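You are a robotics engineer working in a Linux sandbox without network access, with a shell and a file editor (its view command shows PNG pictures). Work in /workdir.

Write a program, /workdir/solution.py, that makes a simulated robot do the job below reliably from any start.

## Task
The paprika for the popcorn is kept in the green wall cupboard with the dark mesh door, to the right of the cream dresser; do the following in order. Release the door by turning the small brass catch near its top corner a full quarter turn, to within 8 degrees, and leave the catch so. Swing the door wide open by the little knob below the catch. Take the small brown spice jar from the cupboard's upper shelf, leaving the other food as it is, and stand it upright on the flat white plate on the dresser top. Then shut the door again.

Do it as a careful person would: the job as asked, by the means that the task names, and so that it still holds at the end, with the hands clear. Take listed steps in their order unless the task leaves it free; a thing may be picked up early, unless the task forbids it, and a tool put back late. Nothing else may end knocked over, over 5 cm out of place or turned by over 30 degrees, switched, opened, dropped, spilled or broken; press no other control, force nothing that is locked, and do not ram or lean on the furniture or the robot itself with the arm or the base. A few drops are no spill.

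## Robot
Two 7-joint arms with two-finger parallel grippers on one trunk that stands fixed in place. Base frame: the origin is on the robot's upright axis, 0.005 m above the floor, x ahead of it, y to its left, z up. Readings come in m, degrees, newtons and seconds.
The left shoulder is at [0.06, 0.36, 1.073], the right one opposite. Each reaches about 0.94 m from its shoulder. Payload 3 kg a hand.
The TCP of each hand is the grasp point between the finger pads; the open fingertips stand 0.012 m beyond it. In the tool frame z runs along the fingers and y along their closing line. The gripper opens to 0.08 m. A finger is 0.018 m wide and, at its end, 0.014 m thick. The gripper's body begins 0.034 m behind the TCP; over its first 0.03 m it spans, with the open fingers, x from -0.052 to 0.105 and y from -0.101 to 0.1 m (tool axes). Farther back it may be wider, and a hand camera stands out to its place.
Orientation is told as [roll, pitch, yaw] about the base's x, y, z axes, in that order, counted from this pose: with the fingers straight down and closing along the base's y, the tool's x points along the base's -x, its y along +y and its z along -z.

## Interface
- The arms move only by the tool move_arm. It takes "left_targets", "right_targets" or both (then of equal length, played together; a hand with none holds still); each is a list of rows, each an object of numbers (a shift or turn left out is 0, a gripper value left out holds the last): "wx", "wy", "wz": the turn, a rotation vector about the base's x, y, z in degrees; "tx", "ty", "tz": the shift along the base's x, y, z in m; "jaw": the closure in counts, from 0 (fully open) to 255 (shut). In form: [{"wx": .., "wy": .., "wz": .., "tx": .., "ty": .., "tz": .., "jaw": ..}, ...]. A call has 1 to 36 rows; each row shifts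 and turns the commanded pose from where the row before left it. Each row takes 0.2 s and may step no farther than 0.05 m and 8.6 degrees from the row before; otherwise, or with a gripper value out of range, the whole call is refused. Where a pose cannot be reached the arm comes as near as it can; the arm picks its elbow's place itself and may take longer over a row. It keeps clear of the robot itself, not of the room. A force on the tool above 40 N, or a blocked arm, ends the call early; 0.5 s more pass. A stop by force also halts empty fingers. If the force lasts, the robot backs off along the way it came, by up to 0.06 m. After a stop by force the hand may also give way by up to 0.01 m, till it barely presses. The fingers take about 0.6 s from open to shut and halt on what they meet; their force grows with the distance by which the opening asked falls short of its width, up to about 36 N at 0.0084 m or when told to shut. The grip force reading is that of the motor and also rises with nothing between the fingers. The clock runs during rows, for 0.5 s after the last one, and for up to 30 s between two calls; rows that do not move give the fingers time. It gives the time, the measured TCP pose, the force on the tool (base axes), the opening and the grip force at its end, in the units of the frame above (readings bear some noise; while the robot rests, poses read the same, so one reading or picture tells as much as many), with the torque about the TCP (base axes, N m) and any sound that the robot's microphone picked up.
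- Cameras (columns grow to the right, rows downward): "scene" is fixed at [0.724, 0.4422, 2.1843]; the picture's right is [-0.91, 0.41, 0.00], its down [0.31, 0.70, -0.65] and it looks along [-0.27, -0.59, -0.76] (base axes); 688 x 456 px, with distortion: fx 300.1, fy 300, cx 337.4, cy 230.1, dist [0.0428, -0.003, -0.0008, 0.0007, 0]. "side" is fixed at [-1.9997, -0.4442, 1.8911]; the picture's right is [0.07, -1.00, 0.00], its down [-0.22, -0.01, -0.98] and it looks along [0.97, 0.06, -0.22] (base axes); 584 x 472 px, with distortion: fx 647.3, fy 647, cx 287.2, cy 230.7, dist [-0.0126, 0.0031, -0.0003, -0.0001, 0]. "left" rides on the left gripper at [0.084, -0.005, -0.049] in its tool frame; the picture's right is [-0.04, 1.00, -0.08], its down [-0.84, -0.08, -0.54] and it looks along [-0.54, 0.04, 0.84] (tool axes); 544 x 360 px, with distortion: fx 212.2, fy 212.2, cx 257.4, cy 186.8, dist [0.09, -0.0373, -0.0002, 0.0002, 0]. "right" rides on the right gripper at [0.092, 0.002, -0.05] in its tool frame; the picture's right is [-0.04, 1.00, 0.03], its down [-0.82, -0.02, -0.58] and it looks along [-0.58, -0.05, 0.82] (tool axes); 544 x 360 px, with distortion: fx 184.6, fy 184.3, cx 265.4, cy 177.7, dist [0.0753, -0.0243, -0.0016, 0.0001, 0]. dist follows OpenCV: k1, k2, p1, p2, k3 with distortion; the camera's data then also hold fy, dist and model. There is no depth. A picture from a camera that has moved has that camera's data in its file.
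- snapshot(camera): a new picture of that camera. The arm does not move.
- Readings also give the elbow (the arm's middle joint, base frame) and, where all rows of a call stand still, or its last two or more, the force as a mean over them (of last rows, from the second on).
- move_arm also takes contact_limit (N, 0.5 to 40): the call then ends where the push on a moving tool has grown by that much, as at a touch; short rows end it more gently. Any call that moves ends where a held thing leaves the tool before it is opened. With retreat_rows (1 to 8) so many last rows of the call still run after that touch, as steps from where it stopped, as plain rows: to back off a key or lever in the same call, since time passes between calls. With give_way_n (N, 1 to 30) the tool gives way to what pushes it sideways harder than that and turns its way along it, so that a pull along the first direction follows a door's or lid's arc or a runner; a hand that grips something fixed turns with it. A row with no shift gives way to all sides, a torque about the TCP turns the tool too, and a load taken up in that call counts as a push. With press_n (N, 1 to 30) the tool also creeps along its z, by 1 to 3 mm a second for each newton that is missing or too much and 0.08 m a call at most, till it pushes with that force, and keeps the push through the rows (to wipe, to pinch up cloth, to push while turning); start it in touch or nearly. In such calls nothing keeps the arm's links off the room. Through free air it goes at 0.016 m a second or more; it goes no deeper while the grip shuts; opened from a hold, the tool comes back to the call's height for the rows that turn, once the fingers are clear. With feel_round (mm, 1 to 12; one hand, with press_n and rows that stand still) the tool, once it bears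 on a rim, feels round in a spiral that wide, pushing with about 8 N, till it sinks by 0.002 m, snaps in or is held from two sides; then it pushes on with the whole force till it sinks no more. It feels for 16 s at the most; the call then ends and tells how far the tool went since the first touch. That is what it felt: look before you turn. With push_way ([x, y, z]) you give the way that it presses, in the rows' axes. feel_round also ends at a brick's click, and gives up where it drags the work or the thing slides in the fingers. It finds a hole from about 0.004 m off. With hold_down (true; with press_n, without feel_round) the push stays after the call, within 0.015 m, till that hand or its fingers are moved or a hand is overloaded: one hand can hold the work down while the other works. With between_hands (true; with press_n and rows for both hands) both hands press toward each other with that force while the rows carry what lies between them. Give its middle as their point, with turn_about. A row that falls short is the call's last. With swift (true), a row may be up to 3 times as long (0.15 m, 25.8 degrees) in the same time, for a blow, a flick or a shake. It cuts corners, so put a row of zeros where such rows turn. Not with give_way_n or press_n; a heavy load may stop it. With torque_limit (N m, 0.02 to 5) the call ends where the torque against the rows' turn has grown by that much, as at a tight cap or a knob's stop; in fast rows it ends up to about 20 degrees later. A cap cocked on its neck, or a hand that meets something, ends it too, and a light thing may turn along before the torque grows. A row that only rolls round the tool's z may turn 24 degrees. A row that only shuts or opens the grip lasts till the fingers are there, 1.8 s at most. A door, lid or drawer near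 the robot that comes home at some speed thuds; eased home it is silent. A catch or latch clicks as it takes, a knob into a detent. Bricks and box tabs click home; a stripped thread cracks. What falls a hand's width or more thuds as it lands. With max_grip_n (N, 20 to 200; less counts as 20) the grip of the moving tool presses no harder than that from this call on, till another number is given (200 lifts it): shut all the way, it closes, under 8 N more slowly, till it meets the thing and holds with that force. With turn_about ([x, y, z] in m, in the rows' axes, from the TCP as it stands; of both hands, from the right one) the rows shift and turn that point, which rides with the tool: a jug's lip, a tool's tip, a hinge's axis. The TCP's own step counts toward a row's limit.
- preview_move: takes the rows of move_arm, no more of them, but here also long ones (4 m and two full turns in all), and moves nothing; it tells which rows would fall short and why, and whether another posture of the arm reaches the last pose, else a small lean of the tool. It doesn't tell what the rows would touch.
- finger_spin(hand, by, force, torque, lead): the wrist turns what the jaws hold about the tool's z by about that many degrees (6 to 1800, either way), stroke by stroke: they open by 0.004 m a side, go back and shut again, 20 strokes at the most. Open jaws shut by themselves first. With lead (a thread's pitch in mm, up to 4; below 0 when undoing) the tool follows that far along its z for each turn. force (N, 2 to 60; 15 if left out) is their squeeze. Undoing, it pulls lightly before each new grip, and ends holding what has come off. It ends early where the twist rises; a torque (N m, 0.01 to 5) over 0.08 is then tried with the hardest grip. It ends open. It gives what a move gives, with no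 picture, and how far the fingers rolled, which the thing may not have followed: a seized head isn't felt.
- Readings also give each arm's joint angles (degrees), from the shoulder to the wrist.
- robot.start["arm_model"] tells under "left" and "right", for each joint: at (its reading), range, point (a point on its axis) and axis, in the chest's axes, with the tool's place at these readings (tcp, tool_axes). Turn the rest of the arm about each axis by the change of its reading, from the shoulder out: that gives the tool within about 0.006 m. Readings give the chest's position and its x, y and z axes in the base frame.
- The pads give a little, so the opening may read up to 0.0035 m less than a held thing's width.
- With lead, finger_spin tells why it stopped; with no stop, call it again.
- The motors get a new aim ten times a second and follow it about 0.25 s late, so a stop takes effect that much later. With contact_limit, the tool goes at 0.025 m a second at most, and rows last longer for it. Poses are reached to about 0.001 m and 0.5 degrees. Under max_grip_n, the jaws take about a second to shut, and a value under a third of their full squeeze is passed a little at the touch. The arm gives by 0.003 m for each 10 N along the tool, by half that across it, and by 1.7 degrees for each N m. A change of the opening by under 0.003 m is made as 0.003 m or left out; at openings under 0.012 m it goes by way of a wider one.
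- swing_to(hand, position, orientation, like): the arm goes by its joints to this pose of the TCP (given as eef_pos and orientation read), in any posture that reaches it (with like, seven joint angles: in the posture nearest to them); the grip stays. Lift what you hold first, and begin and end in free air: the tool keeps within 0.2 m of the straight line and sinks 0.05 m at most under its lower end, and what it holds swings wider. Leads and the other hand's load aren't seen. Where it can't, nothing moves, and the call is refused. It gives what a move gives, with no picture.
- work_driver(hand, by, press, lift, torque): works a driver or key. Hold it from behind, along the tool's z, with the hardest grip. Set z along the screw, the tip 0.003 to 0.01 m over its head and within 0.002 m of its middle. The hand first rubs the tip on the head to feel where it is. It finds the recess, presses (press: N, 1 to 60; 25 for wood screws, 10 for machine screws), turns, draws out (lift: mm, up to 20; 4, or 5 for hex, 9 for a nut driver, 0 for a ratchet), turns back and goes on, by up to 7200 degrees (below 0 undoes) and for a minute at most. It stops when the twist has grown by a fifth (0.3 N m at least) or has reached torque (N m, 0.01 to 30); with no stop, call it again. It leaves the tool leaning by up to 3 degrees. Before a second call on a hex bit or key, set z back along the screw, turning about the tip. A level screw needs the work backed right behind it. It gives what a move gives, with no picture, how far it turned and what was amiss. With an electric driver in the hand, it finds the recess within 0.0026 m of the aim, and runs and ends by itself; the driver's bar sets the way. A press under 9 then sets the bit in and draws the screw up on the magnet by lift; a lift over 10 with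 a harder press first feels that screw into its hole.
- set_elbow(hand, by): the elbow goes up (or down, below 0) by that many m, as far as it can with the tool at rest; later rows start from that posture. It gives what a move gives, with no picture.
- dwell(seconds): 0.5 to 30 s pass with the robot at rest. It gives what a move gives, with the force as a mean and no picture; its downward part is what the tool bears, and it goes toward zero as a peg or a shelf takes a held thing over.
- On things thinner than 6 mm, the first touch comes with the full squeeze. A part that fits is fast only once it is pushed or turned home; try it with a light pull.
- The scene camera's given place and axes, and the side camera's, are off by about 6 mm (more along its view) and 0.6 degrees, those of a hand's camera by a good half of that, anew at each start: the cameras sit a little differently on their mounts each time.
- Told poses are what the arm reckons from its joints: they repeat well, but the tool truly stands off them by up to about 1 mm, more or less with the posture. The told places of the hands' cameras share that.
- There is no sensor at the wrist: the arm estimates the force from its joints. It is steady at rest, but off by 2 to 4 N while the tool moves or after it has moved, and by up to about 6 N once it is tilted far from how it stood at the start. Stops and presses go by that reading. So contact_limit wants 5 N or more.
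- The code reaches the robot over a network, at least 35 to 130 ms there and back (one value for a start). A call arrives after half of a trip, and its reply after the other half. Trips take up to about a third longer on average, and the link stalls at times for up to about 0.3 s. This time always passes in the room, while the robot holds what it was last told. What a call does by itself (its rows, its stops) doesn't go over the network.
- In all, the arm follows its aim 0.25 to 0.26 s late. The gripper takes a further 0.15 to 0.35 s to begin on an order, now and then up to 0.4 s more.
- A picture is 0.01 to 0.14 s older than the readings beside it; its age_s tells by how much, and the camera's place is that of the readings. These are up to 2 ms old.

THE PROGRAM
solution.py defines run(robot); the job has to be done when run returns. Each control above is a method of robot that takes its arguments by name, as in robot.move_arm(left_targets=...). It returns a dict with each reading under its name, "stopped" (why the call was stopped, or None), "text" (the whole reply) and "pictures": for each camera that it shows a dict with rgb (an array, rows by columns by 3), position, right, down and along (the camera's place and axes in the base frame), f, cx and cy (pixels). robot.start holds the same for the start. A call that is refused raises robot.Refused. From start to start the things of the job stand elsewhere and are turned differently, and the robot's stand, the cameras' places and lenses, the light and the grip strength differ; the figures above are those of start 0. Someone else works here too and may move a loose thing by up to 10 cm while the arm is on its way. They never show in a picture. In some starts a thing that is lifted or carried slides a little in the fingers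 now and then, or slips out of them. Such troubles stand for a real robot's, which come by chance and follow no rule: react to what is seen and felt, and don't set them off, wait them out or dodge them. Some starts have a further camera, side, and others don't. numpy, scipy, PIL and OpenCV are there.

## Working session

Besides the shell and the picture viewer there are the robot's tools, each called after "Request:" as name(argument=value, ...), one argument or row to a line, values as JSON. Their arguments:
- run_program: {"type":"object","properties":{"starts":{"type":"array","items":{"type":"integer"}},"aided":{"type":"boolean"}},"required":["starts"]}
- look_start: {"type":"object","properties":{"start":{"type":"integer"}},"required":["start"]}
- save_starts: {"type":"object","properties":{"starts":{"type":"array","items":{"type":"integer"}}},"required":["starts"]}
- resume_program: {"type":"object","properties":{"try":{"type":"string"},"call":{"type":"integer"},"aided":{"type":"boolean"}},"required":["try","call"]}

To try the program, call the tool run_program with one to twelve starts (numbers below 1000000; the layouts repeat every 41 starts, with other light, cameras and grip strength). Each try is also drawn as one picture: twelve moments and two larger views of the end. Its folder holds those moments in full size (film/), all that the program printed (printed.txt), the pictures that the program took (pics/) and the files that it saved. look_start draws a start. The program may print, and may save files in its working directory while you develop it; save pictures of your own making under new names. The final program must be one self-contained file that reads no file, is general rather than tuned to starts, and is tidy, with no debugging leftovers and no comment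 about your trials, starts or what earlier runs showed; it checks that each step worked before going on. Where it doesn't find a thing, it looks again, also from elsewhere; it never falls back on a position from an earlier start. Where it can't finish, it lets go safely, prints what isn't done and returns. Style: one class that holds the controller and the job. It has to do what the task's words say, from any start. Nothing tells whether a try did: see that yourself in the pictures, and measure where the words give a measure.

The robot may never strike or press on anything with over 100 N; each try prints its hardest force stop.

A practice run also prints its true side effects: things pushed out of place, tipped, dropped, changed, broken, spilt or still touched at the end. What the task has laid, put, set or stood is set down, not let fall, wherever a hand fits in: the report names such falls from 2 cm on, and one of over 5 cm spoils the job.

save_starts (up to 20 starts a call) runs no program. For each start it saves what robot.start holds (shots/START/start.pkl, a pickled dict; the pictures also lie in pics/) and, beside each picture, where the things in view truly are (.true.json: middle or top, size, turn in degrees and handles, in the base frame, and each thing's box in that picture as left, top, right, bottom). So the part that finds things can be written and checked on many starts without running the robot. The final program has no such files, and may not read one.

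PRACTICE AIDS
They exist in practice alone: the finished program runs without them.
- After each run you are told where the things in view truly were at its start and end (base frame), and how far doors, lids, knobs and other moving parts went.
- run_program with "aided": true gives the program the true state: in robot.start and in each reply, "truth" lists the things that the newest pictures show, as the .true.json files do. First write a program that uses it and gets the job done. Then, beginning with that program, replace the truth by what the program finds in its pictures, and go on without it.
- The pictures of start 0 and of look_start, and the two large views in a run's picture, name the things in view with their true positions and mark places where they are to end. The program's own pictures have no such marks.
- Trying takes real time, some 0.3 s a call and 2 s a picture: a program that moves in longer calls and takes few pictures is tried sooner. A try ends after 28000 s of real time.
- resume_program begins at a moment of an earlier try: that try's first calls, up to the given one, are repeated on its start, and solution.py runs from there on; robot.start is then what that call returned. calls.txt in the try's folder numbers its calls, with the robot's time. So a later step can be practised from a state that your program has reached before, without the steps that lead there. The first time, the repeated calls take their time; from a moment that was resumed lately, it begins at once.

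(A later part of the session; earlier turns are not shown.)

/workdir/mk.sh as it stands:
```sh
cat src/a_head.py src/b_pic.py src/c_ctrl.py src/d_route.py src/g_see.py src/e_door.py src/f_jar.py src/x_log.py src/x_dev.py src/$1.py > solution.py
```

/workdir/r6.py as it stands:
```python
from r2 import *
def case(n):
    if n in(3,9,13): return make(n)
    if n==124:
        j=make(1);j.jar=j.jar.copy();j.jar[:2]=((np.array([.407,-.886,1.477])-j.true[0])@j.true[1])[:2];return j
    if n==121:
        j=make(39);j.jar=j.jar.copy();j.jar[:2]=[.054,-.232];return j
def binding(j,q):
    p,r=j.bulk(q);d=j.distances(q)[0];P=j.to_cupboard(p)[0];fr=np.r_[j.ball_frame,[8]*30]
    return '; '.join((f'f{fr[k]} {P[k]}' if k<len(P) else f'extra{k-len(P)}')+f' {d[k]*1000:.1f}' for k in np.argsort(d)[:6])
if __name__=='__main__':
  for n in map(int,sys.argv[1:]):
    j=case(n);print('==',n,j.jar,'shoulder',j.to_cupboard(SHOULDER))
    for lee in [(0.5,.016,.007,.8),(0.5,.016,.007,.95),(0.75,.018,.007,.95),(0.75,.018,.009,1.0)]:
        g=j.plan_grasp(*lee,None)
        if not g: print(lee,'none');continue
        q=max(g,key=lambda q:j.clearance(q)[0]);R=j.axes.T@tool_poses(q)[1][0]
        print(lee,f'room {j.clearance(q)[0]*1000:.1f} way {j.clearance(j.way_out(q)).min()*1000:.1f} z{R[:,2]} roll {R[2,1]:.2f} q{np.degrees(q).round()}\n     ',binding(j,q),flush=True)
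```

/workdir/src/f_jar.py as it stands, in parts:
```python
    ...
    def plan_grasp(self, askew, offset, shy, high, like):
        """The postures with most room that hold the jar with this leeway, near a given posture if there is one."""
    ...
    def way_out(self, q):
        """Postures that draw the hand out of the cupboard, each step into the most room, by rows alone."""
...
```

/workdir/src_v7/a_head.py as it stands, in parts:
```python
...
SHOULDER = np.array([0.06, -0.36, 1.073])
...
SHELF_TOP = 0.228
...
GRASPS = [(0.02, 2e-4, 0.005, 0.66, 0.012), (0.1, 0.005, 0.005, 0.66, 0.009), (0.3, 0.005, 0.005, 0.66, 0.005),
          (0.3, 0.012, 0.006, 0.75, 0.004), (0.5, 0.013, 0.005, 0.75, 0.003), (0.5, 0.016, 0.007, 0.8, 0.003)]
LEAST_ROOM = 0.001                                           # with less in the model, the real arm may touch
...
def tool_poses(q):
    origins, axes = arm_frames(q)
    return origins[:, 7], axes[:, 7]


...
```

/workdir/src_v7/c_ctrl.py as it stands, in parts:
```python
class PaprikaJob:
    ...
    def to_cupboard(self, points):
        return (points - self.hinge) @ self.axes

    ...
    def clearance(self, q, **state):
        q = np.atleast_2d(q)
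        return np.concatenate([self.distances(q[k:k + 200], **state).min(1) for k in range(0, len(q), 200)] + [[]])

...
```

```bash
cd /workdir && cat src/c_ctrl.py src/e_door.py
```

```text
class PaprikaJob:
    """The controller of the right arm, its perception and the steps of the job."""

    def __init__(self, robot):
        self.robot = robot
        self.rng = np.random.default_rng(0)
        self.low, self.high = np.radians(robot.start["arm_model"]["right"]["range"]).T
        self.reading = robot.start
        self.aim = self.pose()
        chains = [chain_of_balls(*capsule) for _, *capsule in BULK]
        self.balls = np.vstack(chains)
        self.ball_frame = np.repeat([capsule[0] for capsule in BULK], [len(c) for c in chains])
        near, far = np.meshgrid(self.ball_frame, self.ball_frame, indexing="ij")
        may_meet = (near <= 1) & (far >= 5) | (near <= 4) & (far == 7)
        self.ball_pairs = np.where(may_meet, self.balls[:, 3] + self.balls[:, 3:], -np.inf)
        self.hinge = self.axes = None      # the cupboard frame, once found
        self.door_views = []               # the views of the shut door that it is fitted to
        self.door = 0.0                    # the door's opening angle
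        self.food = None                   # for each cell of the shelf, how far the other food is
        self.jar = None                    # (x, y, radius, height) while the jar stands on the shelf
        self.jar_size = None               # (radius, height) of the jar, once gripped
        self.room = ROOM_BOXES             # the space to keep out of, with the jar once that is set down
        self.grasp = None                  # a posture with the hand at the jar, by the shelf
        self.dead_ends = np.zeros((0, 3))  # the shoulder's angles in grasps that no way led to
        self.held = None                   # (foot, axis) of the held jar, tool frame
        self.load = np.zeros((0, 4))       # balls round the held jar, tool frame
        picture, (position, rotation) = robot.start["pictures"]["right"], self.pose()
        self.camera = ((picture["position"] - position) @ rotation,
                       rotation.T @ np.column_stack([picture["right"], picture["down"], picture["along"]]))
        self.mount = np.zeros(6)           # the camera's shift and turn from where it is told to be
        self.scene_error = np.zeros(3)     # how far off the scene camera sees the plate

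    # ---------------------------------------------------------------- readings and moves

    def pose(self, hand="right"):
        rotation = Rotation.from_euler("xyz", self.reading[hand + "_orientation"], degrees=True)
        return np.array(self.reading[hand + "_eef_pos"]), rotation.as_matrix() @ FINGERS_DOWN

    def joints(self):
        return np.radians(self.reading["right_joint angles"])

    def gap(self):
        return self.reading["right_finger_gap"]

    def note(self, reading):
        """Keep a reply's readings, and pass on any mishap that it tells of."""
        self.reading = reading
        for line in reading["text"].splitlines():
            if any(words in line for words in MISHAPS):
                print(f"At {reading['time_s']:.0f} s: {line}")

    def play(self, poses, step=0.03, degrees=6.0, **options):
        """Move the tool straight from pose to pose. Tells whether it got to the last one."""
        rows = []
        for position, rotation in poses:
            shift, twist = position - self.aim[0], np.degrees(turn_between(self.aim[1], rotation))
            count = int(max(np.linalg.norm(shift) / step, np.linalg.norm(twist) / degrees)) + 1
            values = (np.r_[shift, twist] / count).tolist()
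            rows += [dict(zip(("tx", "ty", "tz", "wx", "wy", "wz"), values))] * count
            self.aim = position, rotation
        for first in range(0, len(rows), 36):
            self.note(self.robot.move_arm(right_targets=rows[first:first + 36], **options))
            if self.reading["stopped"]:
                break
        position, rotation = self.pose()
        arrived = (not self.reading["stopped"] and np.linalg.norm(position - self.aim[0]) < 0.012
                   and np.linalg.norm(turn_between(rotation, self.aim[1])) < 0.1)
        if not arrived:
            self.aim = position, rotation
        return arrived

    def shift(self, by, step=0.02, **options):
        return self.play([(self.aim[0] + by, self.aim[1])], step, **options)

    def set_gap(self, gap):
        jaw = int(round(255 * (1 - np.clip(gap / 0.08, 0, 1))))
        self.note(self.robot.move_arm(right_targets=[{"jaw": jaw}, {"tx": 0}, {"tx": 0}]))

    def set_elbow_like(self, q, needed):
        """Swing the elbow towards its place in this posture, as far as it has the room. Tells whether it went freely.

        The height asked for is that of a whole step, or the elbow might reach it the long way round.
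        """
        swing, pose = [self.joints()], tool_poses(self.joints())
        for _ in range(20):
            (idle,), (lift,), _ = self_motion(swing[-1])
            rest = idle @ (q - swing[-1])
            (stepped,), _ = self.solve(swing[-1] + idle * np.sign(rest) * ELBOW_STEP, *pose, 3)
            if abs(rest) < 0.52 * ELBOW_STEP or abs(lift) < LEAST_LIFT or self.clearance(stepped)[0] < needed:
                break
            swing.append(stepped)
        if len(swing) == 1:
            return True
        rises = np.diff(arm_frames(swing)[0][:, 3, 2])
        by = rises.sum() + np.sign(rises[-1]) * max(0, ELBOW_SLACK - abs(rises[-1]) / 2)
        self.note(self.robot.set_elbow(hand="right", by=float(by)))
        self.aim = self.pose()
        return not self.reading["stopped"]

    # ---------------------------------------------------------------- the arm's model

    def to_base(self, points):
        return self.hinge + np.asarray(points) @ self.axes.T

    def to_cupboard(self, points):
        return (points - self.hinge) @ self.axes

    def solve(self, q, position, rotation, rounds):
        """Least-motion inverse kinematics, as the arm itself follows rows. Gives (q, reached)."""
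        q = np.atleast_2d(q)
        for left in range(rounds, -1, -1):
            origins, axes = arm_frames(q)
            error = np.c_[position - origins[:, 7], turn_between(axes[:, 7], rotation)]
            if left:
                slope = jacobian(origins, axes)
                across = slope.transpose(0, 2, 1)
                change = (across @ np.linalg.solve(slope @ across + 1e-4 * np.eye(6), error[..., None]))[..., 0]
                change /= np.maximum(1, np.abs(change).max(1, keepdims=True) / 0.4)
                q = np.clip(q + change, self.low, self.high)
        return q, np.linalg.norm(error, axis=1) < 1e-3

    def postures(self, positions, rotations, seeds):
        """Many postures for each of some tool poses. Gives them and each one's pose number."""
        positions = np.broadcast_to(positions, (len(rotations), 3))
        which = np.repeat(np.arange(len(positions)), seeds)
        q = self.rng.uniform(self.low, self.high, (len(which), 7))
        q[::seeds] = self.joints()
        q, reached = self.solve(q, positions[which], rotations[which], 25)
        return q[reached], which[reached]

    def bulk(self, q, working=False):
        """Centres (postures, balls, 3) and radii of the balls that fill the arm, its fingers and their load."""
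        origins, axes = arm_frames(q)
        finger = FINGER + [0, self.gap() / 2, 0, 0]
        carried = np.zeros((0, 4)) if working else np.vstack([finger, finger * [1, -1, 1, 1], self.load])
        balls = np.vstack([self.balls, carried])
        frame = np.r_[self.ball_frame, np.full(len(carried), 7)]
        return origins[:, frame] + np.einsum("nsij,sj->nsi", axes[:, frame], balls[:, :3]), balls[:, 3]

    def from_case(self, points, radii):
        """How far the arm's balls are from the cupboard and its contents.

        In there the hand is placed more exactly than the links, and stops at a touch, so it needs less room.
        """
        nearest = box_distance(points, CASE_BOXES) - radii
        if self.food is not None:
            inside = np.clip(points[..., :2], SHELF_GRID[0, -1], SHELF_GRID[-1, 0])
            aside = ndimage.map_coordinates(self.food, np.abs(inside).transpose(2, 0, 1) / SHELF_CELL, order=1)
            aside += np.linalg.norm(points[..., :2] - inside, axis=-1)
            above = points[..., 2] - SHELF_TOP - FOOD_RADIUS
            nearest = np.minimum(nearest, np.hypot(aside, above) - FOOD_RADIUS - radii)
            hand = np.s_[:, np.sum(self.ball_frame < 7):]
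            nearest[hand] = 2 * nearest[hand] + LEAST_ROOM
        if self.jar is not None:
            nearest = np.minimum(nearest, 4 * (cylinder_distance(points, self.jar) - radii))
        return nearest

    def distances(self, q, door=None, working=False):
        """How far each part of the arm is from all that it must not touch, for each posture.

        While working, the fingers and the fittings that they take are left out.
        """
        q = np.atleast_2d(q)
        points, radii = self.bulk(q, working)
        nearest = box_distance(points, ROBOT_BOXES) - radii
        if self.hinge is None:
            nearest = np.minimum(nearest, box_distance(points, UNSEEN_BOXES) - radii)
        else:
            local = self.to_cupboard(points)
            on_door = local @ turn("z", self.door if door is None else door)
            parts = [(local, self.room), (on_door, DOOR_BOX)]
            if not working:
                parts += [(local, CATCH_BOX), (on_door, KNOB_BOX)]
            outside = np.min([box_distance(*part) for part in parts], 0) - radii
            nearest = np.min([nearest, outside, self.from_case(local, radii)], 0)
        upper, lower = np.flatnonzero(self.ball_frame <= 4)[::2], np.flatnonzero(self.ball_frame >= 5)
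        a, b = points[:, upper], points[:, lower]
        apart = np.sqrt(np.abs((a * a).sum(2)[:, :, None] + (b * b).sum(2)[:, None] - 2 * a @ b.transpose(0, 2, 1)))
        itself = (apart - self.ball_pairs[np.ix_(upper, lower)]).min((1, 2))
        limits = 0.4 * np.minimum(q - self.low, self.high - q)
        stretch = 0.4 * (q[:, 3] - np.radians(35))
        upright = np.ones(len(q)) if self.held is None else 0.3 * (tool_poses(q)[1][:, 2] @ self.held[1] - 0.7)
        return np.c_[nearest, itself, limits, stretch, upright]

    def strain(self, q):
        """A cost for joints near their limits, where the arm shifts its elbow by itself."""
        return 0.15 * (np.maximum(0, 0.45 - np.minimum(q - self.low, self.high - q)) ** 2).sum(1)

    def clearance(self, q, **state):
        q = np.atleast_2d(q)
        return np.concatenate([self.distances(q[k:k + 200], **state).min(1) for k in range(0, len(q), 200)] + [[]])

    def trace(self, q, poses, states, floor=0.0):
        """Follow tool poses from many postures at once.

        Gives the least clearance so far at each pose, (poses, postures), and the last postures.
        """
        q, worst, history = q.copy(), np.full(len(q), np.inf), []
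        for (position, rotation), state in zip(poses, states):
            live = np.flatnonzero(worst > floor)
            if len(live):
                moved, reached = self.solve(q[live], np.broadcast_to(position, (len(q), 3))[live],
                                            np.broadcast_to(rotation, (len(q), 3, 3))[live], 4)
                reached &= np.abs(moved - q[live]).max(1) < 0.35
                worst[live] = np.minimum(worst[live], np.where(reached, self.clearance(moved, **state), -1))
                q[live] = moved
            history.append(worst.copy())
        return np.array(history), q

    def rehearse(self, move, low, high, rounds, enough=0.04):
        """Breed the free choices of a move, and its postures, for the most room all along it.

        move(choices) gives the tool poses and the state at each. Gives the best choices, their
        postures at the first and the last pose, and the least clearance up to each pose.
        """
        choices = self.rng.uniform(low, high, (800, len(low)))
        q, which = self.postures(*move(choices)[0][0], 4)
        choices, kept = choices[which], None
        if not len(q):
            return choices, q, q, np.zeros((0, 1))
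        for generation in range(rounds):
            room, last = self.trace(q, *move(choices), -0.02)
            pool = choices, q, last, room.T
            if kept:
                pool = [np.concatenate(pair) for pair in zip(kept, pool)]
            score = np.clip(pool[3], -0.02, enough + 0.01)
            best = np.argsort(-score[:, -1] - 0.3 * score.mean(1))[:40]
            kept = [part[best] for part in pool]
            if not len(best) or kept[3][:, -1].min() > enough:
                break
            first, second, third = self.rng.integers(len(best), size=(3, 300))
            spread = self.rng.uniform(0.1, 1, (300, 1)) * 0.93 ** generation
            jitter = self.rng.normal(0, 0.1, (300, len(low))) * np.subtract(high, low)
            choices = np.clip(kept[0][first] + spread * (jitter + kept[0][second] - kept[0][third]), low, high)
            q, reached = self.solve(self.rng.normal(kept[1][first], 0.3 * spread), *move(choices)[0][0], 10)
            choices, q = np.vstack([kept[0][0], choices[reached]]), np.vstack([kept[1][0], q[reached]])
        return kept

    # ---------------------------------------------------------------- the catch

    def release_door(self, angle=0.0):
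        """Turn the catch, thought to stand at this angle, until it is seen at the quarter turn."""
        for _ in range(4):
            angle = self.turn_catch(angle)
            if angle >= CATCH_DONE:
                return
        raise RuntimeError("the catch didn't come to the quarter turn")

    def see_catch(self):
        angle, match = self.catch_angle(self.refit_cupboard(self.look()))
        if match < 0.6:
            pose = self.pose()
            for view in self.look_from(*self.to_base(CATCH_VIEW)):
                angle, match = self.catch_angle(self.refit_cupboard(view))
            if match < 0.6 or not self.go_to(*pose):
                raise RuntimeError("the catch wasn't found")
        return min(max(angle, 0), 90)

    def turn_catch(self, angle):
        """Pinch the catch's fin and roll it from this angle to its stop. Gives the angle seen at the end.

        Where the catch is far, the hand leans towards the shoulder.
        """
        nearer = unit((self.to_cupboard(SHOULDER) - CATCH) * [1, 0, 1])
        along_fin = turn("y", np.linspace(angle, 92, 10)) @ [-1, 0, 0]

        def move(choices):
            arc = self.to_base(CATCH + [0, 0.006 + 0.012 * np.sin(np.radians(lean)), 0] + 0.014 * along_fin)
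            pointing = unit([0, -1, 0] - np.tan(np.radians(lean)) * nearer)
            rolls = [self.axes @ axes_of(pointing, np.copysign(1, choices) * way) for way in along_fin]
            back = -0.05 * self.axes @ pointing
            poses = [(arc[0] + back, rolls[0]), *zip(arc, rolls), (arc[-1] + back, rolls[-1])]
            return poses, [{"working": True}] * len(poses)

        self.set_gap(0.03)
        for lean in range(0, 31, 3):
            choices, q, _, room = self.rehearse(move, [-1], [1], 3, 0.025)
            if room[:, -1].max(initial=0) > 0.02:
                break
        best = self.best_postures(q, room[:, -1], 0.04)
        choice = choices[best[self.travel(q[best])]]
        seen = self.see_catch()
        if abs(seen - angle) > 10 or seen >= CATCH_DONE:
            return seen
        (poses, _), led_home = move(choice), False
        if self.approach(poses[:2]):
            self.set_gap(0)
            led_home = 0.003 < self.gap() < 0.02 and self.play(poses[2:-1], degrees=4) and 0.003 < self.gap() < 0.015
            self.set_gap(0.03)
        self.shift(poses[0][0] - poses[1][0])
        seen = self.see_catch()
        return 90 if led_home and seen > 75 else seen

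    def approach(self, poses):
        """Creep up to a grip. A touch just short of it does no harm, and the hand eases off it."""
        if self.play(poses, 0.01, contact_limit=12):
            return True
        return np.linalg.norm(self.aim[0] - poses[-1][0]) < 0.006 and self.shift(-0.002 * self.aim[1][:, 2])

    # ---------------------------------------------------------------- the door

    def knob_pose(self, angle, grip, back=0.0):
        """The tool's pose on the knob with the door at this angle, or so far back from it.

        A grip is the roll about the knob's axis, the hand's lean, and the lean of the way back.
        """
        rolled = self.axes @ turn("z", angle) @ turn("y", grip[..., 0])
        rotation = rolled @ turn("z", -grip[..., 1]) @ axes_of([0, -1, 0], [-1, 0, 0])
        away = (rolled @ turn("z", -grip[..., 2]))[..., 1] if angle > 45 else -rotation[..., 2]
        return self.to_base(turn("z", angle) @ KNOB) + back * away, rotation

    def plan_stroke(self, target):
        """Postures just before the knob, their grips, and how far to the target one stroke takes the door."""
        def move(grips):
            return ([self.knob_pose(angle, grips, back) for angle, back in steps],
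                    [{"door": angle, "working": back < KNOB_BACK} for angle, back in steps])

        for share, needed in ((1, 0.02), (0.96, 0.02), (0.9, 0.02), (0.6, 0.015), (0.3, 0.0)):
            end = self.door + share * (target - self.door)
            narrow, wide = sorted((self.door, end))
            steps = [(a, 0) for a in np.linspace(wide, narrow, int((wide - narrow) / 4) + 2)]
            steps = [(wide, KNOB_BACK), (wide, KNOB_BACK / 2), *steps, (narrow, KNOB_BACK / 2), (narrow, KNOB_BACK)]
            grips, first, last, room = self.rehearse(move, [-190, 0, -50], [10, 45, 80], 10, 0.033)
            if room[:, -1].max(initial=0) > needed:
                break
        q = last if target > self.door else first
        best = self.best_postures(q, room[:, -1], 0.04)
        return q[best], grips[best], end

    def stroke_door(self, target):
        """Take the knob and swing the door as far towards the target as one grip allows."""
        self.set_gap(0.055)
        q, grips, end = self.plan_stroke(target)
        grip = grips[self.travel(q)]
        if not self.see_door(self.look() if self.door else self.refit_cupboard(self.look())):
            return
        led = False
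        if self.approach([self.knob_pose(self.door, grip, back) for back in (KNOB_BACK, 0)]):
            self.set_gap(0)
            led = 0.018 < self.gap() < 0.03 and self.swing_knob(grip, end)
            self.set_gap(0.055)
        self.shift(self.knob_pose(self.door, grip, KNOB_BACK)[0] - self.knob_pose(self.door, grip)[0])
        self.see_door(self.look(), 3.0 if led else 0.5)

    def swing_knob(self, grip, end):
        """Lead the gripped knob along its arc. Tells whether it stayed in the fingers.

        The door is eased up to its stop at either end.
        """
        last = np.clip(end, 4, DOOR_WIDE - 2)
        angles = np.linspace(self.door, last, int(abs(last - self.door) / 2) + 2)[1:]
        legs = [(leg, {}) for leg in np.array_split(angles, len(angles) // 9 + 1)]
        if end < 1:
            legs.append(([2, 0, -1.5], {"step": 0.003, "contact_limit": 18}))
        elif end > DOOR_WIDE - 1:
            legs.append(([DOOR_WIDE + 1.2], {"step": 0.002, "contact_limit": 10}))
        for leg, options in legs:
            moved = self.play([self.knob_pose(angle, grip) for angle in leg], **options)
            if self.gap() < 0.015:
                return False
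            x, y, _ = self.to_cupboard(self.pose()[0])
            angle = np.degrees(np.arctan2(y, x) - np.arctan2(KNOB[1], KNOB[0]))
            home = end < 1 and (not moved or "click" in self.reading["text"])
            self.door = 0.0 if angle < (2 if home else 0) else min(angle, DOOR_WIDE)
            if not moved:
                break
        return True

    def swing_door(self, target, tolerance):
        for _ in range(6):
            if abs(self.door - target) < tolerance:
                return
            self.stroke_door(target)
        if abs(self.door - target) >= tolerance:
            raise RuntimeError(f"the door stays at {self.door:.0f} degrees")
```

```bash
cd /workdir && export OMP_NUM_THREADS=1 OPENBLAS_NUM_THREADS=1 && cat r2.py && time python r6.py 3 9 13
```

```text
from lay import *
def states():
    out={}
    for run in sorted(glob.glob('runs/0[2-7]*')):
        J=sorted(glob.glob(run+'/snap*J.pkl'))
        if J:
            st=pickle.load(open(J[0],'rb')).get('state') or {}
            if st.get('food') is not None and st['food'].shape==SHELF_GRID.shape[:2]: out[int(run.split('start')[1])%41]=J[0]
    return out
def make(i):
    S=states()
    if i in S:
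        j=state(S[i]);j.reading['right_finger_gap']=.08;return j
    return setup(i)
if __name__=='__main__':
  ids=sorted(set(states())|set(range(20)))
  for i in ids[int(sys.argv[1])::2]:
    if i in (3,9,13): continue
    row=[]
    for lw in ([4,.55],[10,.45],[25,.45]):
        M.LW[:]=lw;j=make(i);w=j.plan_way_in()
        if w is None: row.append('none');continue
        p,R=tool_poses(w[-1]);row.append(f"lev {(j.to_cupboard(p[0])[2]-SHELF_TOP)/j.jar[3]:.2f} room {j.clearance(w).min()*1000:4.1f} steep {-R[0,2,2]:.2f} roll {R[0,2,1]:5.2f}")
    print(f'{i:2d}',j.jar[:2],' | '.join(row),flush=True)
== 3 [ 0.153 -0.25   0.021  0.078] shoulder [-0.24   0.473 -0.125]
(0.5, 0.016, 0.007, 0.8) room -28.8 way -28.8 z[ 0.238 -0.908 -0.344] roll -0.45 q[ 153.  -68.   61.   50.  100.   56. -159.]
      f5 [ 0.081 -0.026  0.248] -28.8; f2 [-0.026  0.273  0.02 ] -28.6; f3 [-0.027  0.284  0.036] -26.9; f5 [ 0.098 -0.022  0.251] -26.5; f2 [-0.03   0.296  0.006] -25.9; f7 [ 0.048 -0.204  0.228] -24.3
(0.5, 0.016, 0.007, 0.95) room -31.2 way -31.2 z[ 0.468 -0.824 -0.32 ] roll -0.25 q[ 153.  -69.   61.   51.  117.   59. -188.]
      f5 [ 0.077 -0.03   0.246] -31.2; f2 [-0.027  0.271  0.019] -30.2; f3 [-0.028  0.283  0.036] -28.3; f2 [-0.031  0.295  0.005] -27.3; f2 [-0.025  0.241 -0.023] -24.9; f5 [ 0.092 -0.024  0.252] -24.8
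(0.75, 0.018, 0.007, 0.95) room -31.8 way -40.7 z[ 0.485 -0.775 -0.404] roll -0.37 q[  97.  -52. -100.   34.  -73.   51. -144.]
      f5 [ 0.028 -0.069  0.267] -31.8; f4 [-0.039  0.082  0.177] -31.2; f5 [ 0.042 -0.059  0.264] -30.9; f4 [ 0.101 -0.014  0.249] -29.4; f4 [-0.003  0.082  0.196] -28.5; f4 [0.    0.071 0.175] -28.4
(0.75, 0.018, 0.009, 1.0) room -29.4 way -29.4 z[ 0.468 -0.821 -0.328] roll -0.24 q[ 153.  -69.   61.   51.  117.   59. -188.]
      f5 [ 0.077 -0.028  0.248] -29.4; f2 [-0.026  0.273  0.02 ] -28.4; f3 [-0.027  0.284  0.036] -26.4; f2 [-0.029  0.296  0.005] -25.6; f2 [-0.023  0.243 -0.023] -24.0; f5 [ 0.092 -0.021  0.254] -23.0
== 9 [ 0.15  -0.244  0.019  0.072] shoulder [-0.255  0.431 -0.118]
(0.5, 0.016, 0.007, 0.8) room -12.9 way -12.9 z[ 0.388 -0.843 -0.373] roll -0.19 q[ -12.   72. -125.   62.  111.   64. -187.]
      f5 [ 0.085 -0.02   0.264] -12.9; f2 [-0.012  0.29   0.001] -10.9; f2 [-0.02   0.312 -0.014] -10.3; f2 [-0.005  0.268  0.016] -9.2; f2 [-0.013  0.26  -0.03 ] -9.0; f2 [-0.002  0.236 -0.024] -8.7
(0.5, 0.016, 0.007, 0.95) room -11.0 way -11.0 z[ 0.193 -0.894 -0.404] roll -0.39 q[ -12.   72. -126.   62.   98.   64. -162.]
      f5 [ 0.086 -0.017  0.266] -11.0; f2 [-0.012  0.291  0.   ] -9.7; f2 [-0.019  0.313 -0.015] -9.1; f5 [ 0.103 -0.014  0.268] -8.7; f2 [-0.004  0.269  0.016] -7.9; f2 [-0.012  0.261 -0.03 ] -7.7
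(0.75, 0.018, 0.007, 0.95) room -11.1 way -11.1 z[ 0.195 -0.894 -0.403] roll -0.39 q[ -12.   72. -126.   62.   99.   64. -163.]
      f5 [ 0.086 -0.017  0.266] -11.1; f2 [-0.012  0.291  0.   ] -9.7; f2 [-0.019  0.313 -0.015] -9.1; f5 [ 0.103 -0.014  0.268] -8.7; f2 [-0.004  0.269  0.016] -7.9; f2 [-0.012  0.261 -0.03 ] -7.7
(0.75, 0.018, 0.009, 1.0) room -11.7 way -11.7 z[ 0.388 -0.843 -0.373] roll -0.18 q[ -12.   72. -126.   62.  112.   65. -187.]
      f5 [ 0.086 -0.018  0.265] -11.7; f2 [-0.012  0.291  0.   ] -9.7; f2 [-0.019  0.313 -0.015] -9.1; f2 [-0.012  0.261 -0.03 ] -7.9; f2 [-0.004  0.269  0.016] -7.9; f2 [-0.001  0.236 -0.024] -7.6
== 13 [ 0.053 -0.175  0.022  0.082] shoulder [-0.268  0.461 -0.134]
(0.5, 0.016, 0.007, 0.8) room -4.9 way -4.9 z[-0.55  -0.835  0.008] roll 0.37 q[  -3.   66. -112.   64.   14.   49. -151.]
      f4 [0.153 0.015 0.183] -4.9; f7 [ 0.021 -0.09   0.307] -4.4; f5 [0.138 0.026 0.206] -2.9; f4 [0.168 0.005 0.161] -2.7; f3 [-0.025  0.37   0.074] -2.2; f7 [ 0.102 -0.114  0.24 ] -0.6
(0.5, 0.016, 0.007, 0.95) room -5.8 way -5.8 z[-0.547 -0.837  0.   ] roll -0.06 q[  -3.   67. -113.   63.   16.   50. -126.]
      f4 [0.157 0.014 0.183] -5.8; f7 [ 0.021 -0.09   0.285] -4.9; f5 [0.141 0.024 0.206] -4.4; f4 [0.172 0.004 0.161] -3.5; f3 [-0.025  0.367  0.072] -3.2; f7 [ 0.022 -0.091  0.267] -3.1
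(0.75, 0.018, 0.007, 0.95) room -5.7 way -5.7 z[-0.54  -0.842 -0.001] roll -0.00 q[  -3.   67. -112.   63.   16.   50. -130.]
      f4 [0.157 0.014 0.183] -5.7; f5 [0.14  0.024 0.206] -4.3; f7 [ 0.021 -0.091  0.29 ] -4.0; f7 [ 0.021 -0.091  0.272] -4.0; f4 [0.172 0.004 0.161] -3.2; f3 [-0.025  0.367  0.073] -3.1
(0.75, 0.018, 0.009, 1.0) room -4.5 way -4.5 z[-0.537 -0.844  0.   ] roll -0.00 q[  -3.   67. -113.   63.   16.   50. -130.]
      f4 [0.157 0.016 0.183] -4.5; f7 [ 0.022 -0.089  0.291] -2.7; f7 [ 0.022 -0.089  0.273] -2.6; f5 [0.141 0.026 0.206] -2.5; f4 [0.172 0.006 0.162] -1.9; f3 [-0.024  0.369  0.073] -1.8
real	0m24.036s
user	0m23.750s
sys	0m0.148s
```

```bash
cd /workdir && ls runs | tail -20 && ls runs/086* | head -40
```

```text
081_start114
082_start114
083_start114
084_start114
085_start114
085_start53
085_start60
085_start80
086_start121
086_start122
086_start123
086_start124
086_start125
086_start126
086_start127
086_start128
086_start132
086_start133
086_start135
086_start136
runs/086_start121:
calls.txt
film
film.png
pics
printed.txt
solution.py

runs/086_start122:
calls.txt
film
film.png
pics
printed.txt
solution.py

runs/086_start123:
calls.txt
film
film.png
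pics
printed.txt
solution.py

runs/086_start124:
calls.txt
film
film.png
pics
printed.txt
solution.py

runs/086_start125:
calls.txt
film
film.png
pics
printed.txt
solution.py
```

```bash
cd /workdir && export OMP_NUM_THREADS=1 OPENBLAS_NUM_THREADS=1 && cat > r7.py <<'EOF'
from r6 import *
for n in map(int,sys.argv[1:]):
    j=case(n);print('==',n,j.jar,'shoulder',j.to_cupboard(SHOULDER))
    for door in (105,95,85,75,65,55,45,35):
        j.door=door
        g=j.plan_grasp(0.6,.018,.007,.95,None)
        if not g: print(door,'none');continue
        q=max(g,key=lambda q:j.clearance(q)[0]);R=j.axes.T@tool_poses(q)[1][0]
        print(door,f'room {j.clearance(q)[0]*1000:.1f} z{R[:,2]} roll {R[2,1]:.2f} q{np.degrees(q).round()}',flush=True)
EOF
(python r7.py 3 9 > o1.txt & python r7.py 13 121 > o2.txt; wait); cat o1.txt o2.txt
```

```text
== 3 [ 0.153 -0.25   0.021  0.078] shoulder [-0.24   0.473 -0.125]
105 room -33.4 z[ 0.338 -0.854 -0.395] roll 0.02 q[ -85.   57.  101.   39. -105.   61. -154.]
95 room -29.8 z[ 0.32  -0.856 -0.406] roll 0.03 q[ -82.   55.   94.   34. -100.   60. -155.]
85 room -29.0 z[ 0.112 -0.899 -0.424] roll -0.28 q[ -78.   60.  113.   32. -131.   74. -129.]
75 room -28.9 z[ 0.349 -0.858 -0.377] roll 0.03 q[ -61.   38.    7.   34.  -18.   41. -168.]
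65 room -28.8 z[ 0.181 -0.9   -0.396] roll -0.07 q[ -44.   40.  -36.   35.    7.   45. -159.]
55 room -29.4 z[ 0.086 -0.913 -0.399] roll -0.12 q[ -41.   40.  -40.   36.    2.   47. -148.]
45 room -29.9 z[ 0.227 -0.896 -0.382] roll -0.38 q[ 141.  -33.  144.   49.    7.   36. -143.]
35 room -30.5 z[ 0.248 -0.902 -0.355] roll 0.01 q[ 140.  -68.   48.   32.  113.   61. -179.]
== 9 [ 0.15  -0.244  0.019  0.072] shoulder [-0.255  0.431 -0.118]
105 room -11.1 z[ 0.194 -0.894 -0.404] roll -0.39 q[ -12.   72. -126.   62.   98.   64. -163.]
95 room -26.6 z[ 0.293 -0.902 -0.317] roll 0.04 q[ 147.  -91.   18.   66.  144.   78. -183.]
85 room -28.7 z[ 0.195 -0.834 -0.517] roll -0.04 q[ -68.   41.   56.   33.  -68.   65. -145.]
75 room -28.3 z[-0.01  -0.9   -0.435] roll -0.03 q[  98.  -45.  -94.   48. -103.   75. -127.]
65 room -28.0 z[-0.074 -0.897 -0.435] roll -0.03 q[ -72.   36.   55.   44.  -82.   70. -125.]
55 room -28.0 z[ 0.006 -0.896 -0.444] roll -0.02 q[ -62.   27.   24.   49.  -54.   57. -131.]
45 room -28.2 z[ 0.019 -0.899 -0.438] roll -0.03 q[ -29.   27.  -33.   53.  -19.   47. -141.]
35 room -28.9 z[ 0.447 -0.825 -0.346] roll 0.04 q[ -28.   20.  -30.   69.   11.   23. -183.]
== 13 [ 0.053 -0.175  0.022  0.082] shoulder [-0.268  0.461 -0.134]
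105 room -5.7 z[-0.54  -0.842 -0.001] roll 0.00 q[  -3.   67. -112.   63.   16.   50. -130.]
95 room -10.1 z[-0.369 -0.928  0.058] roll 0.52 q[ -20.   91. -147.   69.   79.   54. -187.]
85 room -14.6 z[-0.467 -0.884 -0.035] roll -0.37 q[ 150.  -94.   17.   65.   91.   73. -131.]
75 room -28.6 z[-0.459 -0.859 -0.227] roll -0.13 q[  97.  -51.  -82.   58. -139.  101. -106.]
65 room -27.9 z[-0.453 -0.884 -0.118] roll 0.05 q[ -88.   38.   81.   64. -123.   92. -108.]
55 room -27.8 z[-0.483 -0.842 -0.242] roll 0.01 q[ 115.  -30. -138.   49.  -94.   85. -109.]
45 room -27.8 z[-0.504 -0.841 -0.197] roll 0.00 q[ -44.   25.    2.   52.  -75.   76. -107.]
35 room -28.0 z[-0.594 -0.783 -0.187] roll -0.01 q[ -16.   42.  -63.   41.  -30.   72. -116.]
== 121 [ 0.054 -0.232  0.022  0.08 ] shoulder [-0.213  0.418 -0.122]
105 room -29.7 z[-0.488 -0.781 -0.39 ] roll -0.14 q[ -23.   64. -119.   51.   45.   72. -138.]
95 room -29.2 z[-0.353 -0.852 -0.386] roll 0.41 q[ 152.  -78.   38.   60.   81.   78. -188.]
85 room -29.1 z[-0.384 -0.81  -0.443] roll 0.54 q[  86.  -51.  -74.   52. -131.  103. -158.]
75 room -28.5 z[-0.354 -0.833 -0.426] roll -0.43 q[  76.  -46.  -81.   61. -117.   96.  -88.]
65 room -28.1 z[-0.462 -0.786 -0.411] roll -0.04 q[ -91.   38.   76.   50. -106.   95. -111.]
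55 room -27.9 z[-0.378 -0.836 -0.398] roll -0.32 q[-94.  26.  59.  58. -85.  80. -92.]
45 room -27.9 z[-0.348 -0.844 -0.408] roll -0.45 q[-78.  17.  28.  62. -66.  69. -85.]
35 room -28.4 z[-0.471 -0.773 -0.426] roll -0.04 q[ -25.   34.  -61.   49.  -20.   69. -123.]
```

```bash
cd /workdir && for s in 122 123 125 127 128 133 135; do echo $s $(ls runs/086_start$s/pics/*.png | wc -l) $(ls runs/086_start$s/pics/*.png | tail -8 | xargs -n1 basename | tr '\n' ' '); cat runs/086_start$s/printed.txt; done; cat mont.py
```

```text
122 31 161_left.png 162_scene.png 164_left.png 165_scene.png 168_right.png 209_right.png 222_right.png 231_right.png
123 31 124_left.png 125_scene.png 127_left.png 128_scene.png 131_right.png 149_right.png 162_right.png 171_right.png
125 31 127_left.png 128_scene.png 130_left.png 131_scene.png 134_right.png 154_right.png 167_right.png 172_right.png
127 31 138_left.png 139_scene.png 141_left.png 142_scene.png 145_right.png 175_right.png 188_right.png 196_right.png
128 31 140_left.png 141_scene.png 143_left.png 144_scene.png 147_right.png 178_right.png 191_right.png 196_right.png
133 31 170_left.png 171_scene.png 174_left.png 175_scene.png 178_right.png 213_right.png 226_right.png 233_right.png
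135 31 132_left.png 133_scene.png 135_left.png 136_scene.png 139_right.png 169_right.png 182_right.png 189_right.png
import sys,cv2,numpy as np,glob,pickle
def mont(ims,cols,out,w=None,labels=None):
    w=w or ims[0].shape[1];h=int(w*ims[0].shape[0]/ims[0].shape[1])
    ims=[cv2.resize(np.ascontiguousarray(i),(w,h),interpolation=cv2.INTER_CUBIC if w>i.shape[1] else cv2.INTER_AREA) for i in ims]
    if labels:
        for i,l in zip(ims,labels): cv2.putText(i,str(l),(3,14),0,.5,(0,255,255),1)
    while len(ims)%cols: ims.append(ims[0]*0)
    cv2.imwrite(out,np.vstack([np.hstack(ims[k:k+cols]) for k in range(0,len(ims),cols)]))
if __name__=='__main__':
    fs=sys.argv[3:]
    mont([cv2.imread(f) for f in fs],int(sys.argv[1]),'v/a.png',int(sys.argv[2]),[f.split('/')[1][:16]+' '+f.split('/')[-1][:-4] for f in fs])
```

```bash
cd /workdir && export OMP_NUM_THREADS=1 OPENBLAS_NUM_THREADS=1 && python - <<'EOF'
s=open('src/a_head.py').read()
old="""          (0.3, 0.012, 0.006, 0.75, 0.004), (0.5, 0.013, 0.005, 0.75, 0.003), (0.5, 0.016, 0.007, 0.8, 0.003)]"""
new="""          (0.3, 0.012, 0.006, 0.75, 0.004), (0.5, 0.013, 0.005, 0.75, 0.003), (0.5, 0.016, 0.007, 0.8, 0.002),
          (0.6, 0.017, 0.007, 0.95, 0.002)]"""
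assert old in s
open('src/a_head.py','w').write(s.replace(old,new))
EOF
cat lay.py | head -40; sh mk.sh x_t6; cat > r8.py <<'EOF'
from r6 import *
j=case(124)
for lee in [(0.5,.016,.007,.8),(0.6,.017,.007,.8),(0.75,.018,.007,.8),(0.5,.016,.007,.87),(0.6,.017,.007,.87),(0.75,.017,.007,.87),(0.5,.016,.007,.95),(0.6,.017,.007,.95),(0.3,.016,.007,.95)]:
    g=j.plan_grasp(*lee,None)
    if not g: print(lee,'none');continue
    q=max(g,key=lambda q:j.clearance(q)[0]);p,R=tool_poses(q);R=j.axes.T@R[0]
    print(lee,f'room {j.clearance(q)[0]*1000:.1f} way {j.clearance(j.way_out(q)).min()*1000:.1f} lev {(j.to_cupboard(p[0])[2]-SHELF_TOP)/j.jar[3]:.2f} z{R[:,2]} roll {R[2,1]:.2f} q{np.degrees(q).round()}\n     ',binding(j,q),flush=True)
EOF
python r8.py
```

```text
from off import *
import json,os
np.set_printoptions(precision=3,suppress=True,linewidth=200)
def shelf(i):
    h,C=cup(i);T=sum([json.load(open(f))['things'] for f in glob.glob(f'shots/{i}/pics/*.true.json')],[])
    for f in glob.glob(f'runs/01[4578]_start{i}/snap0*[SV].pkl'): T+=pickle.load(open(f,'rb'))['truth'] or []
    jar=next(t for t in T if t['name']=='spice jar');S={}
    for t in T:
        if t['name']=='dry salami': S[tuple(np.round(t['centre'],2))]=t
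    yaw=np.degrees(np.arctan2(C[1,0],C[0,0]));taken=np.zeros(SHELF_GRID.shape[:2],bool)
    for t in S.values():
        c=((t['centre']-h)@C)[:2];a=np.radians(t['yaw']-yaw);u=np.array([np.cos(a),np.sin(a)]);d=SHELF_GRID-c;L=max(t['size'])/2-.015
        taken|=np.linalg.norm(d-np.clip(d@u,-L,L)[...,None]*u,axis=2)<.005
    r=jar['size'][0]/2
    return np.r_[((jar['centre']-h)@C)[:2],r,3.7*r],ndimage.distance_transform_edt(~taken)*SHELF_CELL,len(S)
if not os.path.exists('lay.pkl'): pickle.dump([shelf(i) for i in range(20)],open('lay.pkl','wb'))
LAY=pickle.load(open('lay.pkl','rb'))
def setup(i,k=None):
    j=job(f'start{i}');j.hinge,j.axes=j.true;j.door=105;j.jar,j.food,_=LAY[i if k is None else k];return j
if __name__=='__main__':
    for i in range(20): j=setup(i);print(i,j.jar,LAY[i][2],j.to_cupboard(SHOULDER),np.linalg.norm(j.to_cupboard(SHOULDER)[:2]-j.jar[:2]).round(3))
(0.5, 0.016, 0.007, 0.8) room -6.7 way -6.7 lev 0.55 z[-0.794 -0.584 -0.166] roll -0.20 q[ -14.   75. -137.   48.   38.   89. -124.]
      f8 [ 0.022 -0.057  0.267] -6.7; f8 [ 0.031 -0.05   0.265] -6.2; f8 [ 0.024 -0.058  0.261] -6.0; f2 [-0.007  0.313 -0.004] 0.1; f2 [-0.011  0.275 -0.038] 0.7; f2 [-0.016  0.333 -0.022] 1.4
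(0.6, 0.017, 0.007, 0.8) room -1.9 way -1.9 lev 0.80 z[-0.832 -0.554 -0.025] roll 0.54 q[ -12.   73. -130.   49.   22.   83. -164.]
      f8 [ 0.033 -0.055  0.322] -1.9; f8 [ 0.024 -0.06   0.318] -1.0; f7 [ 0.188 -0.073  0.259] -0.4; f7 [ 0.13  -0.124  0.24 ] -0.4; f7 [ 0.157 -0.104  0.253] 2.1; f2 [-0.014  0.341 -0.017] 3.0
(0.75, 0.018, 0.007, 0.8) room -1.9 way -1.9 lev 0.80 z[-0.838 -0.545 -0.011] roll 0.53 q[ -13.   74. -131.   49.   23.   83. -164.]
      f8 [ 0.024 -0.06   0.318] -1.9; f8 [ 0.033 -0.054  0.321] -1.6; f7 [ 0.129 -0.126  0.241] 0.1; f7 [ 0.188 -0.076  0.258] 0.6; f7 [ 0.157 -0.106  0.252] 1.6; f2 [-0.006  0.317 -0.003] 2.5
(0.5, 0.016, 0.007, 0.87) room 2.3 way 2.3 lev 0.87 z[-0.814 -0.578  0.061] roll 0.50 q[ 157.  -85.   26.   54.   50.   83. -170.]
      f8 [ 0.034 -0.058  0.325] 2.3; f7 [ 0.187 -0.078  0.257] 4.2; f4 [0.219 0.012 0.167] 4.8; f4 [0.202 0.011 0.134] 5.3; f7 [ 0.156 -0.11   0.255] 6.5; f4 [0.207 0.03  0.185] 6.5
(0.6, 0.017, 0.007, 0.87) room 3.7 way 3.7 lev 0.87 z[-0.678 -0.735 -0.028] roll 0.58 q[  10.   56. -108.   69.  -11.   61. -156.]
      f7 [ 0.186 -0.041  0.263] 3.7; f7 [ 0.032 -0.007  0.346] 5.5; f8 [ 0.033 -0.061  0.329] 5.5; f7 [ 0.141 -0.103  0.243] 5.6; f8 [ 0.039 -0.051  0.332] 5.8; f7 [ 0.04  -0.014  0.361] 6.5
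(0.75, 0.017, 0.007, 0.87) room 6.1 way 6.1 lev 0.87 z[-0.812 -0.583  0.022] roll 0.53 q[ -11.   75. -130.   53.   22.   78. -164.]
      f8 [ 0.032 -0.062  0.327] 6.1; f7 [ 0.186 -0.078  0.26 ] 6.2; f8 [ 0.023 -0.068  0.324] 6.8; f7 [ 0.156 -0.11   0.255] 7.4; f7 [ 0.129 -0.131  0.245] 8.2; f8 [ 0.041 -0.053  0.328] 8.3
(0.5, 0.016, 0.007, 0.95) room -6.5 way -6.5 lev 0.54 z[-0.79  -0.586 -0.179] roll -0.19 q[ -15.   75. -138.   48.   39.   90. -124.]
      f8 [ 0.022 -0.057  0.266] -6.5; f8 [ 0.031 -0.05   0.264] -6.5; f8 [ 0.024 -0.058  0.26 ] -5.9; f2 [-0.013  0.273 -0.037] -1.6; f2 [-0.008  0.312 -0.003] -1.2; f2 [-0.017  0.332 -0.021] 0.1
(0.6, 0.017, 0.007, 0.95) room 6.1 way 6.1 lev 0.95 z[-0.693 -0.721  0.01 ] roll 0.60 q[ 144.  -92.    2.   63.   86.   90. -188.]
      f7 [ 0.185 -0.045  0.263] 6.1; f7 [ 0.035 -0.007  0.353] 7.9; f4 [0.222 0.034 0.188] 8.8; f8 [ 0.035 -0.062  0.337] 8.8; f8 [ 0.041 -0.052  0.338] 9.2; f7 [ 0.137 -0.107  0.246] 11.6
(0.3, 0.016, 0.007, 0.95) room -7.0 way -7.0 lev 0.67 z[-0.829 -0.56   0.003] roll 0.18 q[ 148.  -88.    9.   52.   69.   95. -154.]
      f8 [ 0.022 -0.057  0.29 ] -7.0; f8 [ 0.031 -0.051  0.293] -6.7; f8 [ 0.023 -0.058  0.296] -5.2; f2 [-0.025  0.265 -0.046] -3.2; f2 [-0.055  0.223 -0.053] -2.7; f4 [0.214 0.005 0.131] -1.7
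```

```bash
cd /workdir && sed -i 's/(0.6, 0.017, 0.007, 0.95, 0.002)/(0.65, 0.017, 0.007, 0.9, 0.002)/' src/a_head.py && diff -r src src_v7; sh mk.sh x_t6 && python -c "import ast;ast.parse(open('solution.py').read())"
```

```text
diff -r src/a_head.py src_v7/a_head.py
105,106c105
<           (0.3, 0.012, 0.006, 0.75, 0.004), (0.5, 0.013, 0.005, 0.75, 0.003), (0.5, 0.016, 0.007, 0.8, 0.002),
<           (0.65, 0.017, 0.007, 0.9, 0.002)]
---
>           (0.3, 0.012, 0.006, 0.75, 0.004), (0.5, 0.013, 0.005, 0.75, 0.003), (0.5, 0.016, 0.007, 0.8, 0.003)]
```

Request:
run_program(
  starts=[124],
  aided=true,
)

```text
start 124: the program ran to its end; ended at 334 s after 130 calls; force stops 0; side effects: spice broken; spice was dropped, not set down; spice jar was let fall 6145 cm into its place; picture: runs/087_start124/film.png
truly, at the start (base frame, m): meat safe catch middle [0.75, -0.761, 1.508], turned to -0.0 degrees (shut 0.0, open 90.0); meat safe door middle [0.557, -0.798, 1.428], turned to 0.0 degrees (shut 0.0, open 105.0); spice jar middle [0.446, -0.844, 1.477], turned -140.0 degrees; enamel plate middle [0.698, 0.116, 0.878], turned 5.0 degrees; cheese wheel middle [0.498, -0.979, 1.261], turned 171.0 degrees; grater crank middle [0.685, 0.497, 0.956], turned to 0.0 degrees (shut 0.0, open 360.0); sandwich press lid middle [0.032, -0.828, 0.951], turned to -0.0 degrees (shut 0.0, open 100.0); left shutter middle [0.089, -0.99, 1.658], turned to 166.0 degrees (shut 0.0, open 170.0); lard pot middle [0.935, 0.564, 1.446], turned -85.0 degrees; lard pot lid middle [0.935, 0.564, 1.461], turned -85.0 degrees; sandwich press plug middle [-0.022, -1.129, 1.148], turned -175.0 degrees
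truly, at the end (base frame, m): meat safe catch middle [0.766, -0.759, 1.523], turned to 90.0 degrees (shut 0.0, open 90.0); meat safe door middle [0.557, -0.798, 1.428], turned to -0.0 degrees (shut 0.0, open 105.0); spice jar middle [61.686, 14.779, -59.952], turned -158.0 degrees; enamel plate middle [0.698, 0.116, 0.878], turned 5.0 degrees; dry salami middle [0.661, -0.859, 1.456], turned 158.0 degrees; grater crank middle [0.685, 0.497, 0.956], turned to 0.0 degrees (shut 0.0, open 360.0); dry salami middle [0.642, -0.954, 1.456], turned -177.0 degrees; ham sandwich middle [0.681, -0.904, 1.241]; napkin ring drawer middle [1.025, -0.473, 1.324], slid to 0.0 (shut 0.0, open 0.122); tea ball drawer middle [1.035, -0.586, 1.324], slid to 0.0 (shut 0.0, open 0.122); lard pot middle [0.935, 0.564, 1.446], turned -85.0 degrees; enamel mug middle [0.977, -0.278, 1.448], turned -91.0 degrees; lard pot lid middle [0.935, 0.564, 1.461], turned -85.0 degrees
truly, parts that move: meat safe catch turns from 0 (shut) to 90 (open) degrees: -0 at the start, -0 to 90 on the way, 90 at the end; meat safe door turns from 0 (shut) to 105 (open) degrees: 0 at the start, 0 to 105 on the way, -0 at the end; grater crank turns from 0 (shut) to 360 (open) degrees: 0 at the start, 0 to 0 on the way, 0 at the end; sandwich press lid turns from 0 (shut) to 100 (open) degrees: -0 at the start, -0 to -0 on the way, -0 at the end; left shutter turns from 0 (shut) to 170 (open) degrees: 166 at the start, 166 to 166 on the way, 166 at the end; tea ball drawer slides from 0 (shut) to 122 (open) mm: 0 at the start, 0 to 0 on the way, 0 at the end; napkin ring drawer slides from 0 (shut) to 122 (open) mm: 0 at the start, 0 to 0 on the way, 0 at the end; dial scale pan slides from 0 (shut) to 30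 (open) mm: 0 at the start, 0 to 0 on the way, 0 at the end
```

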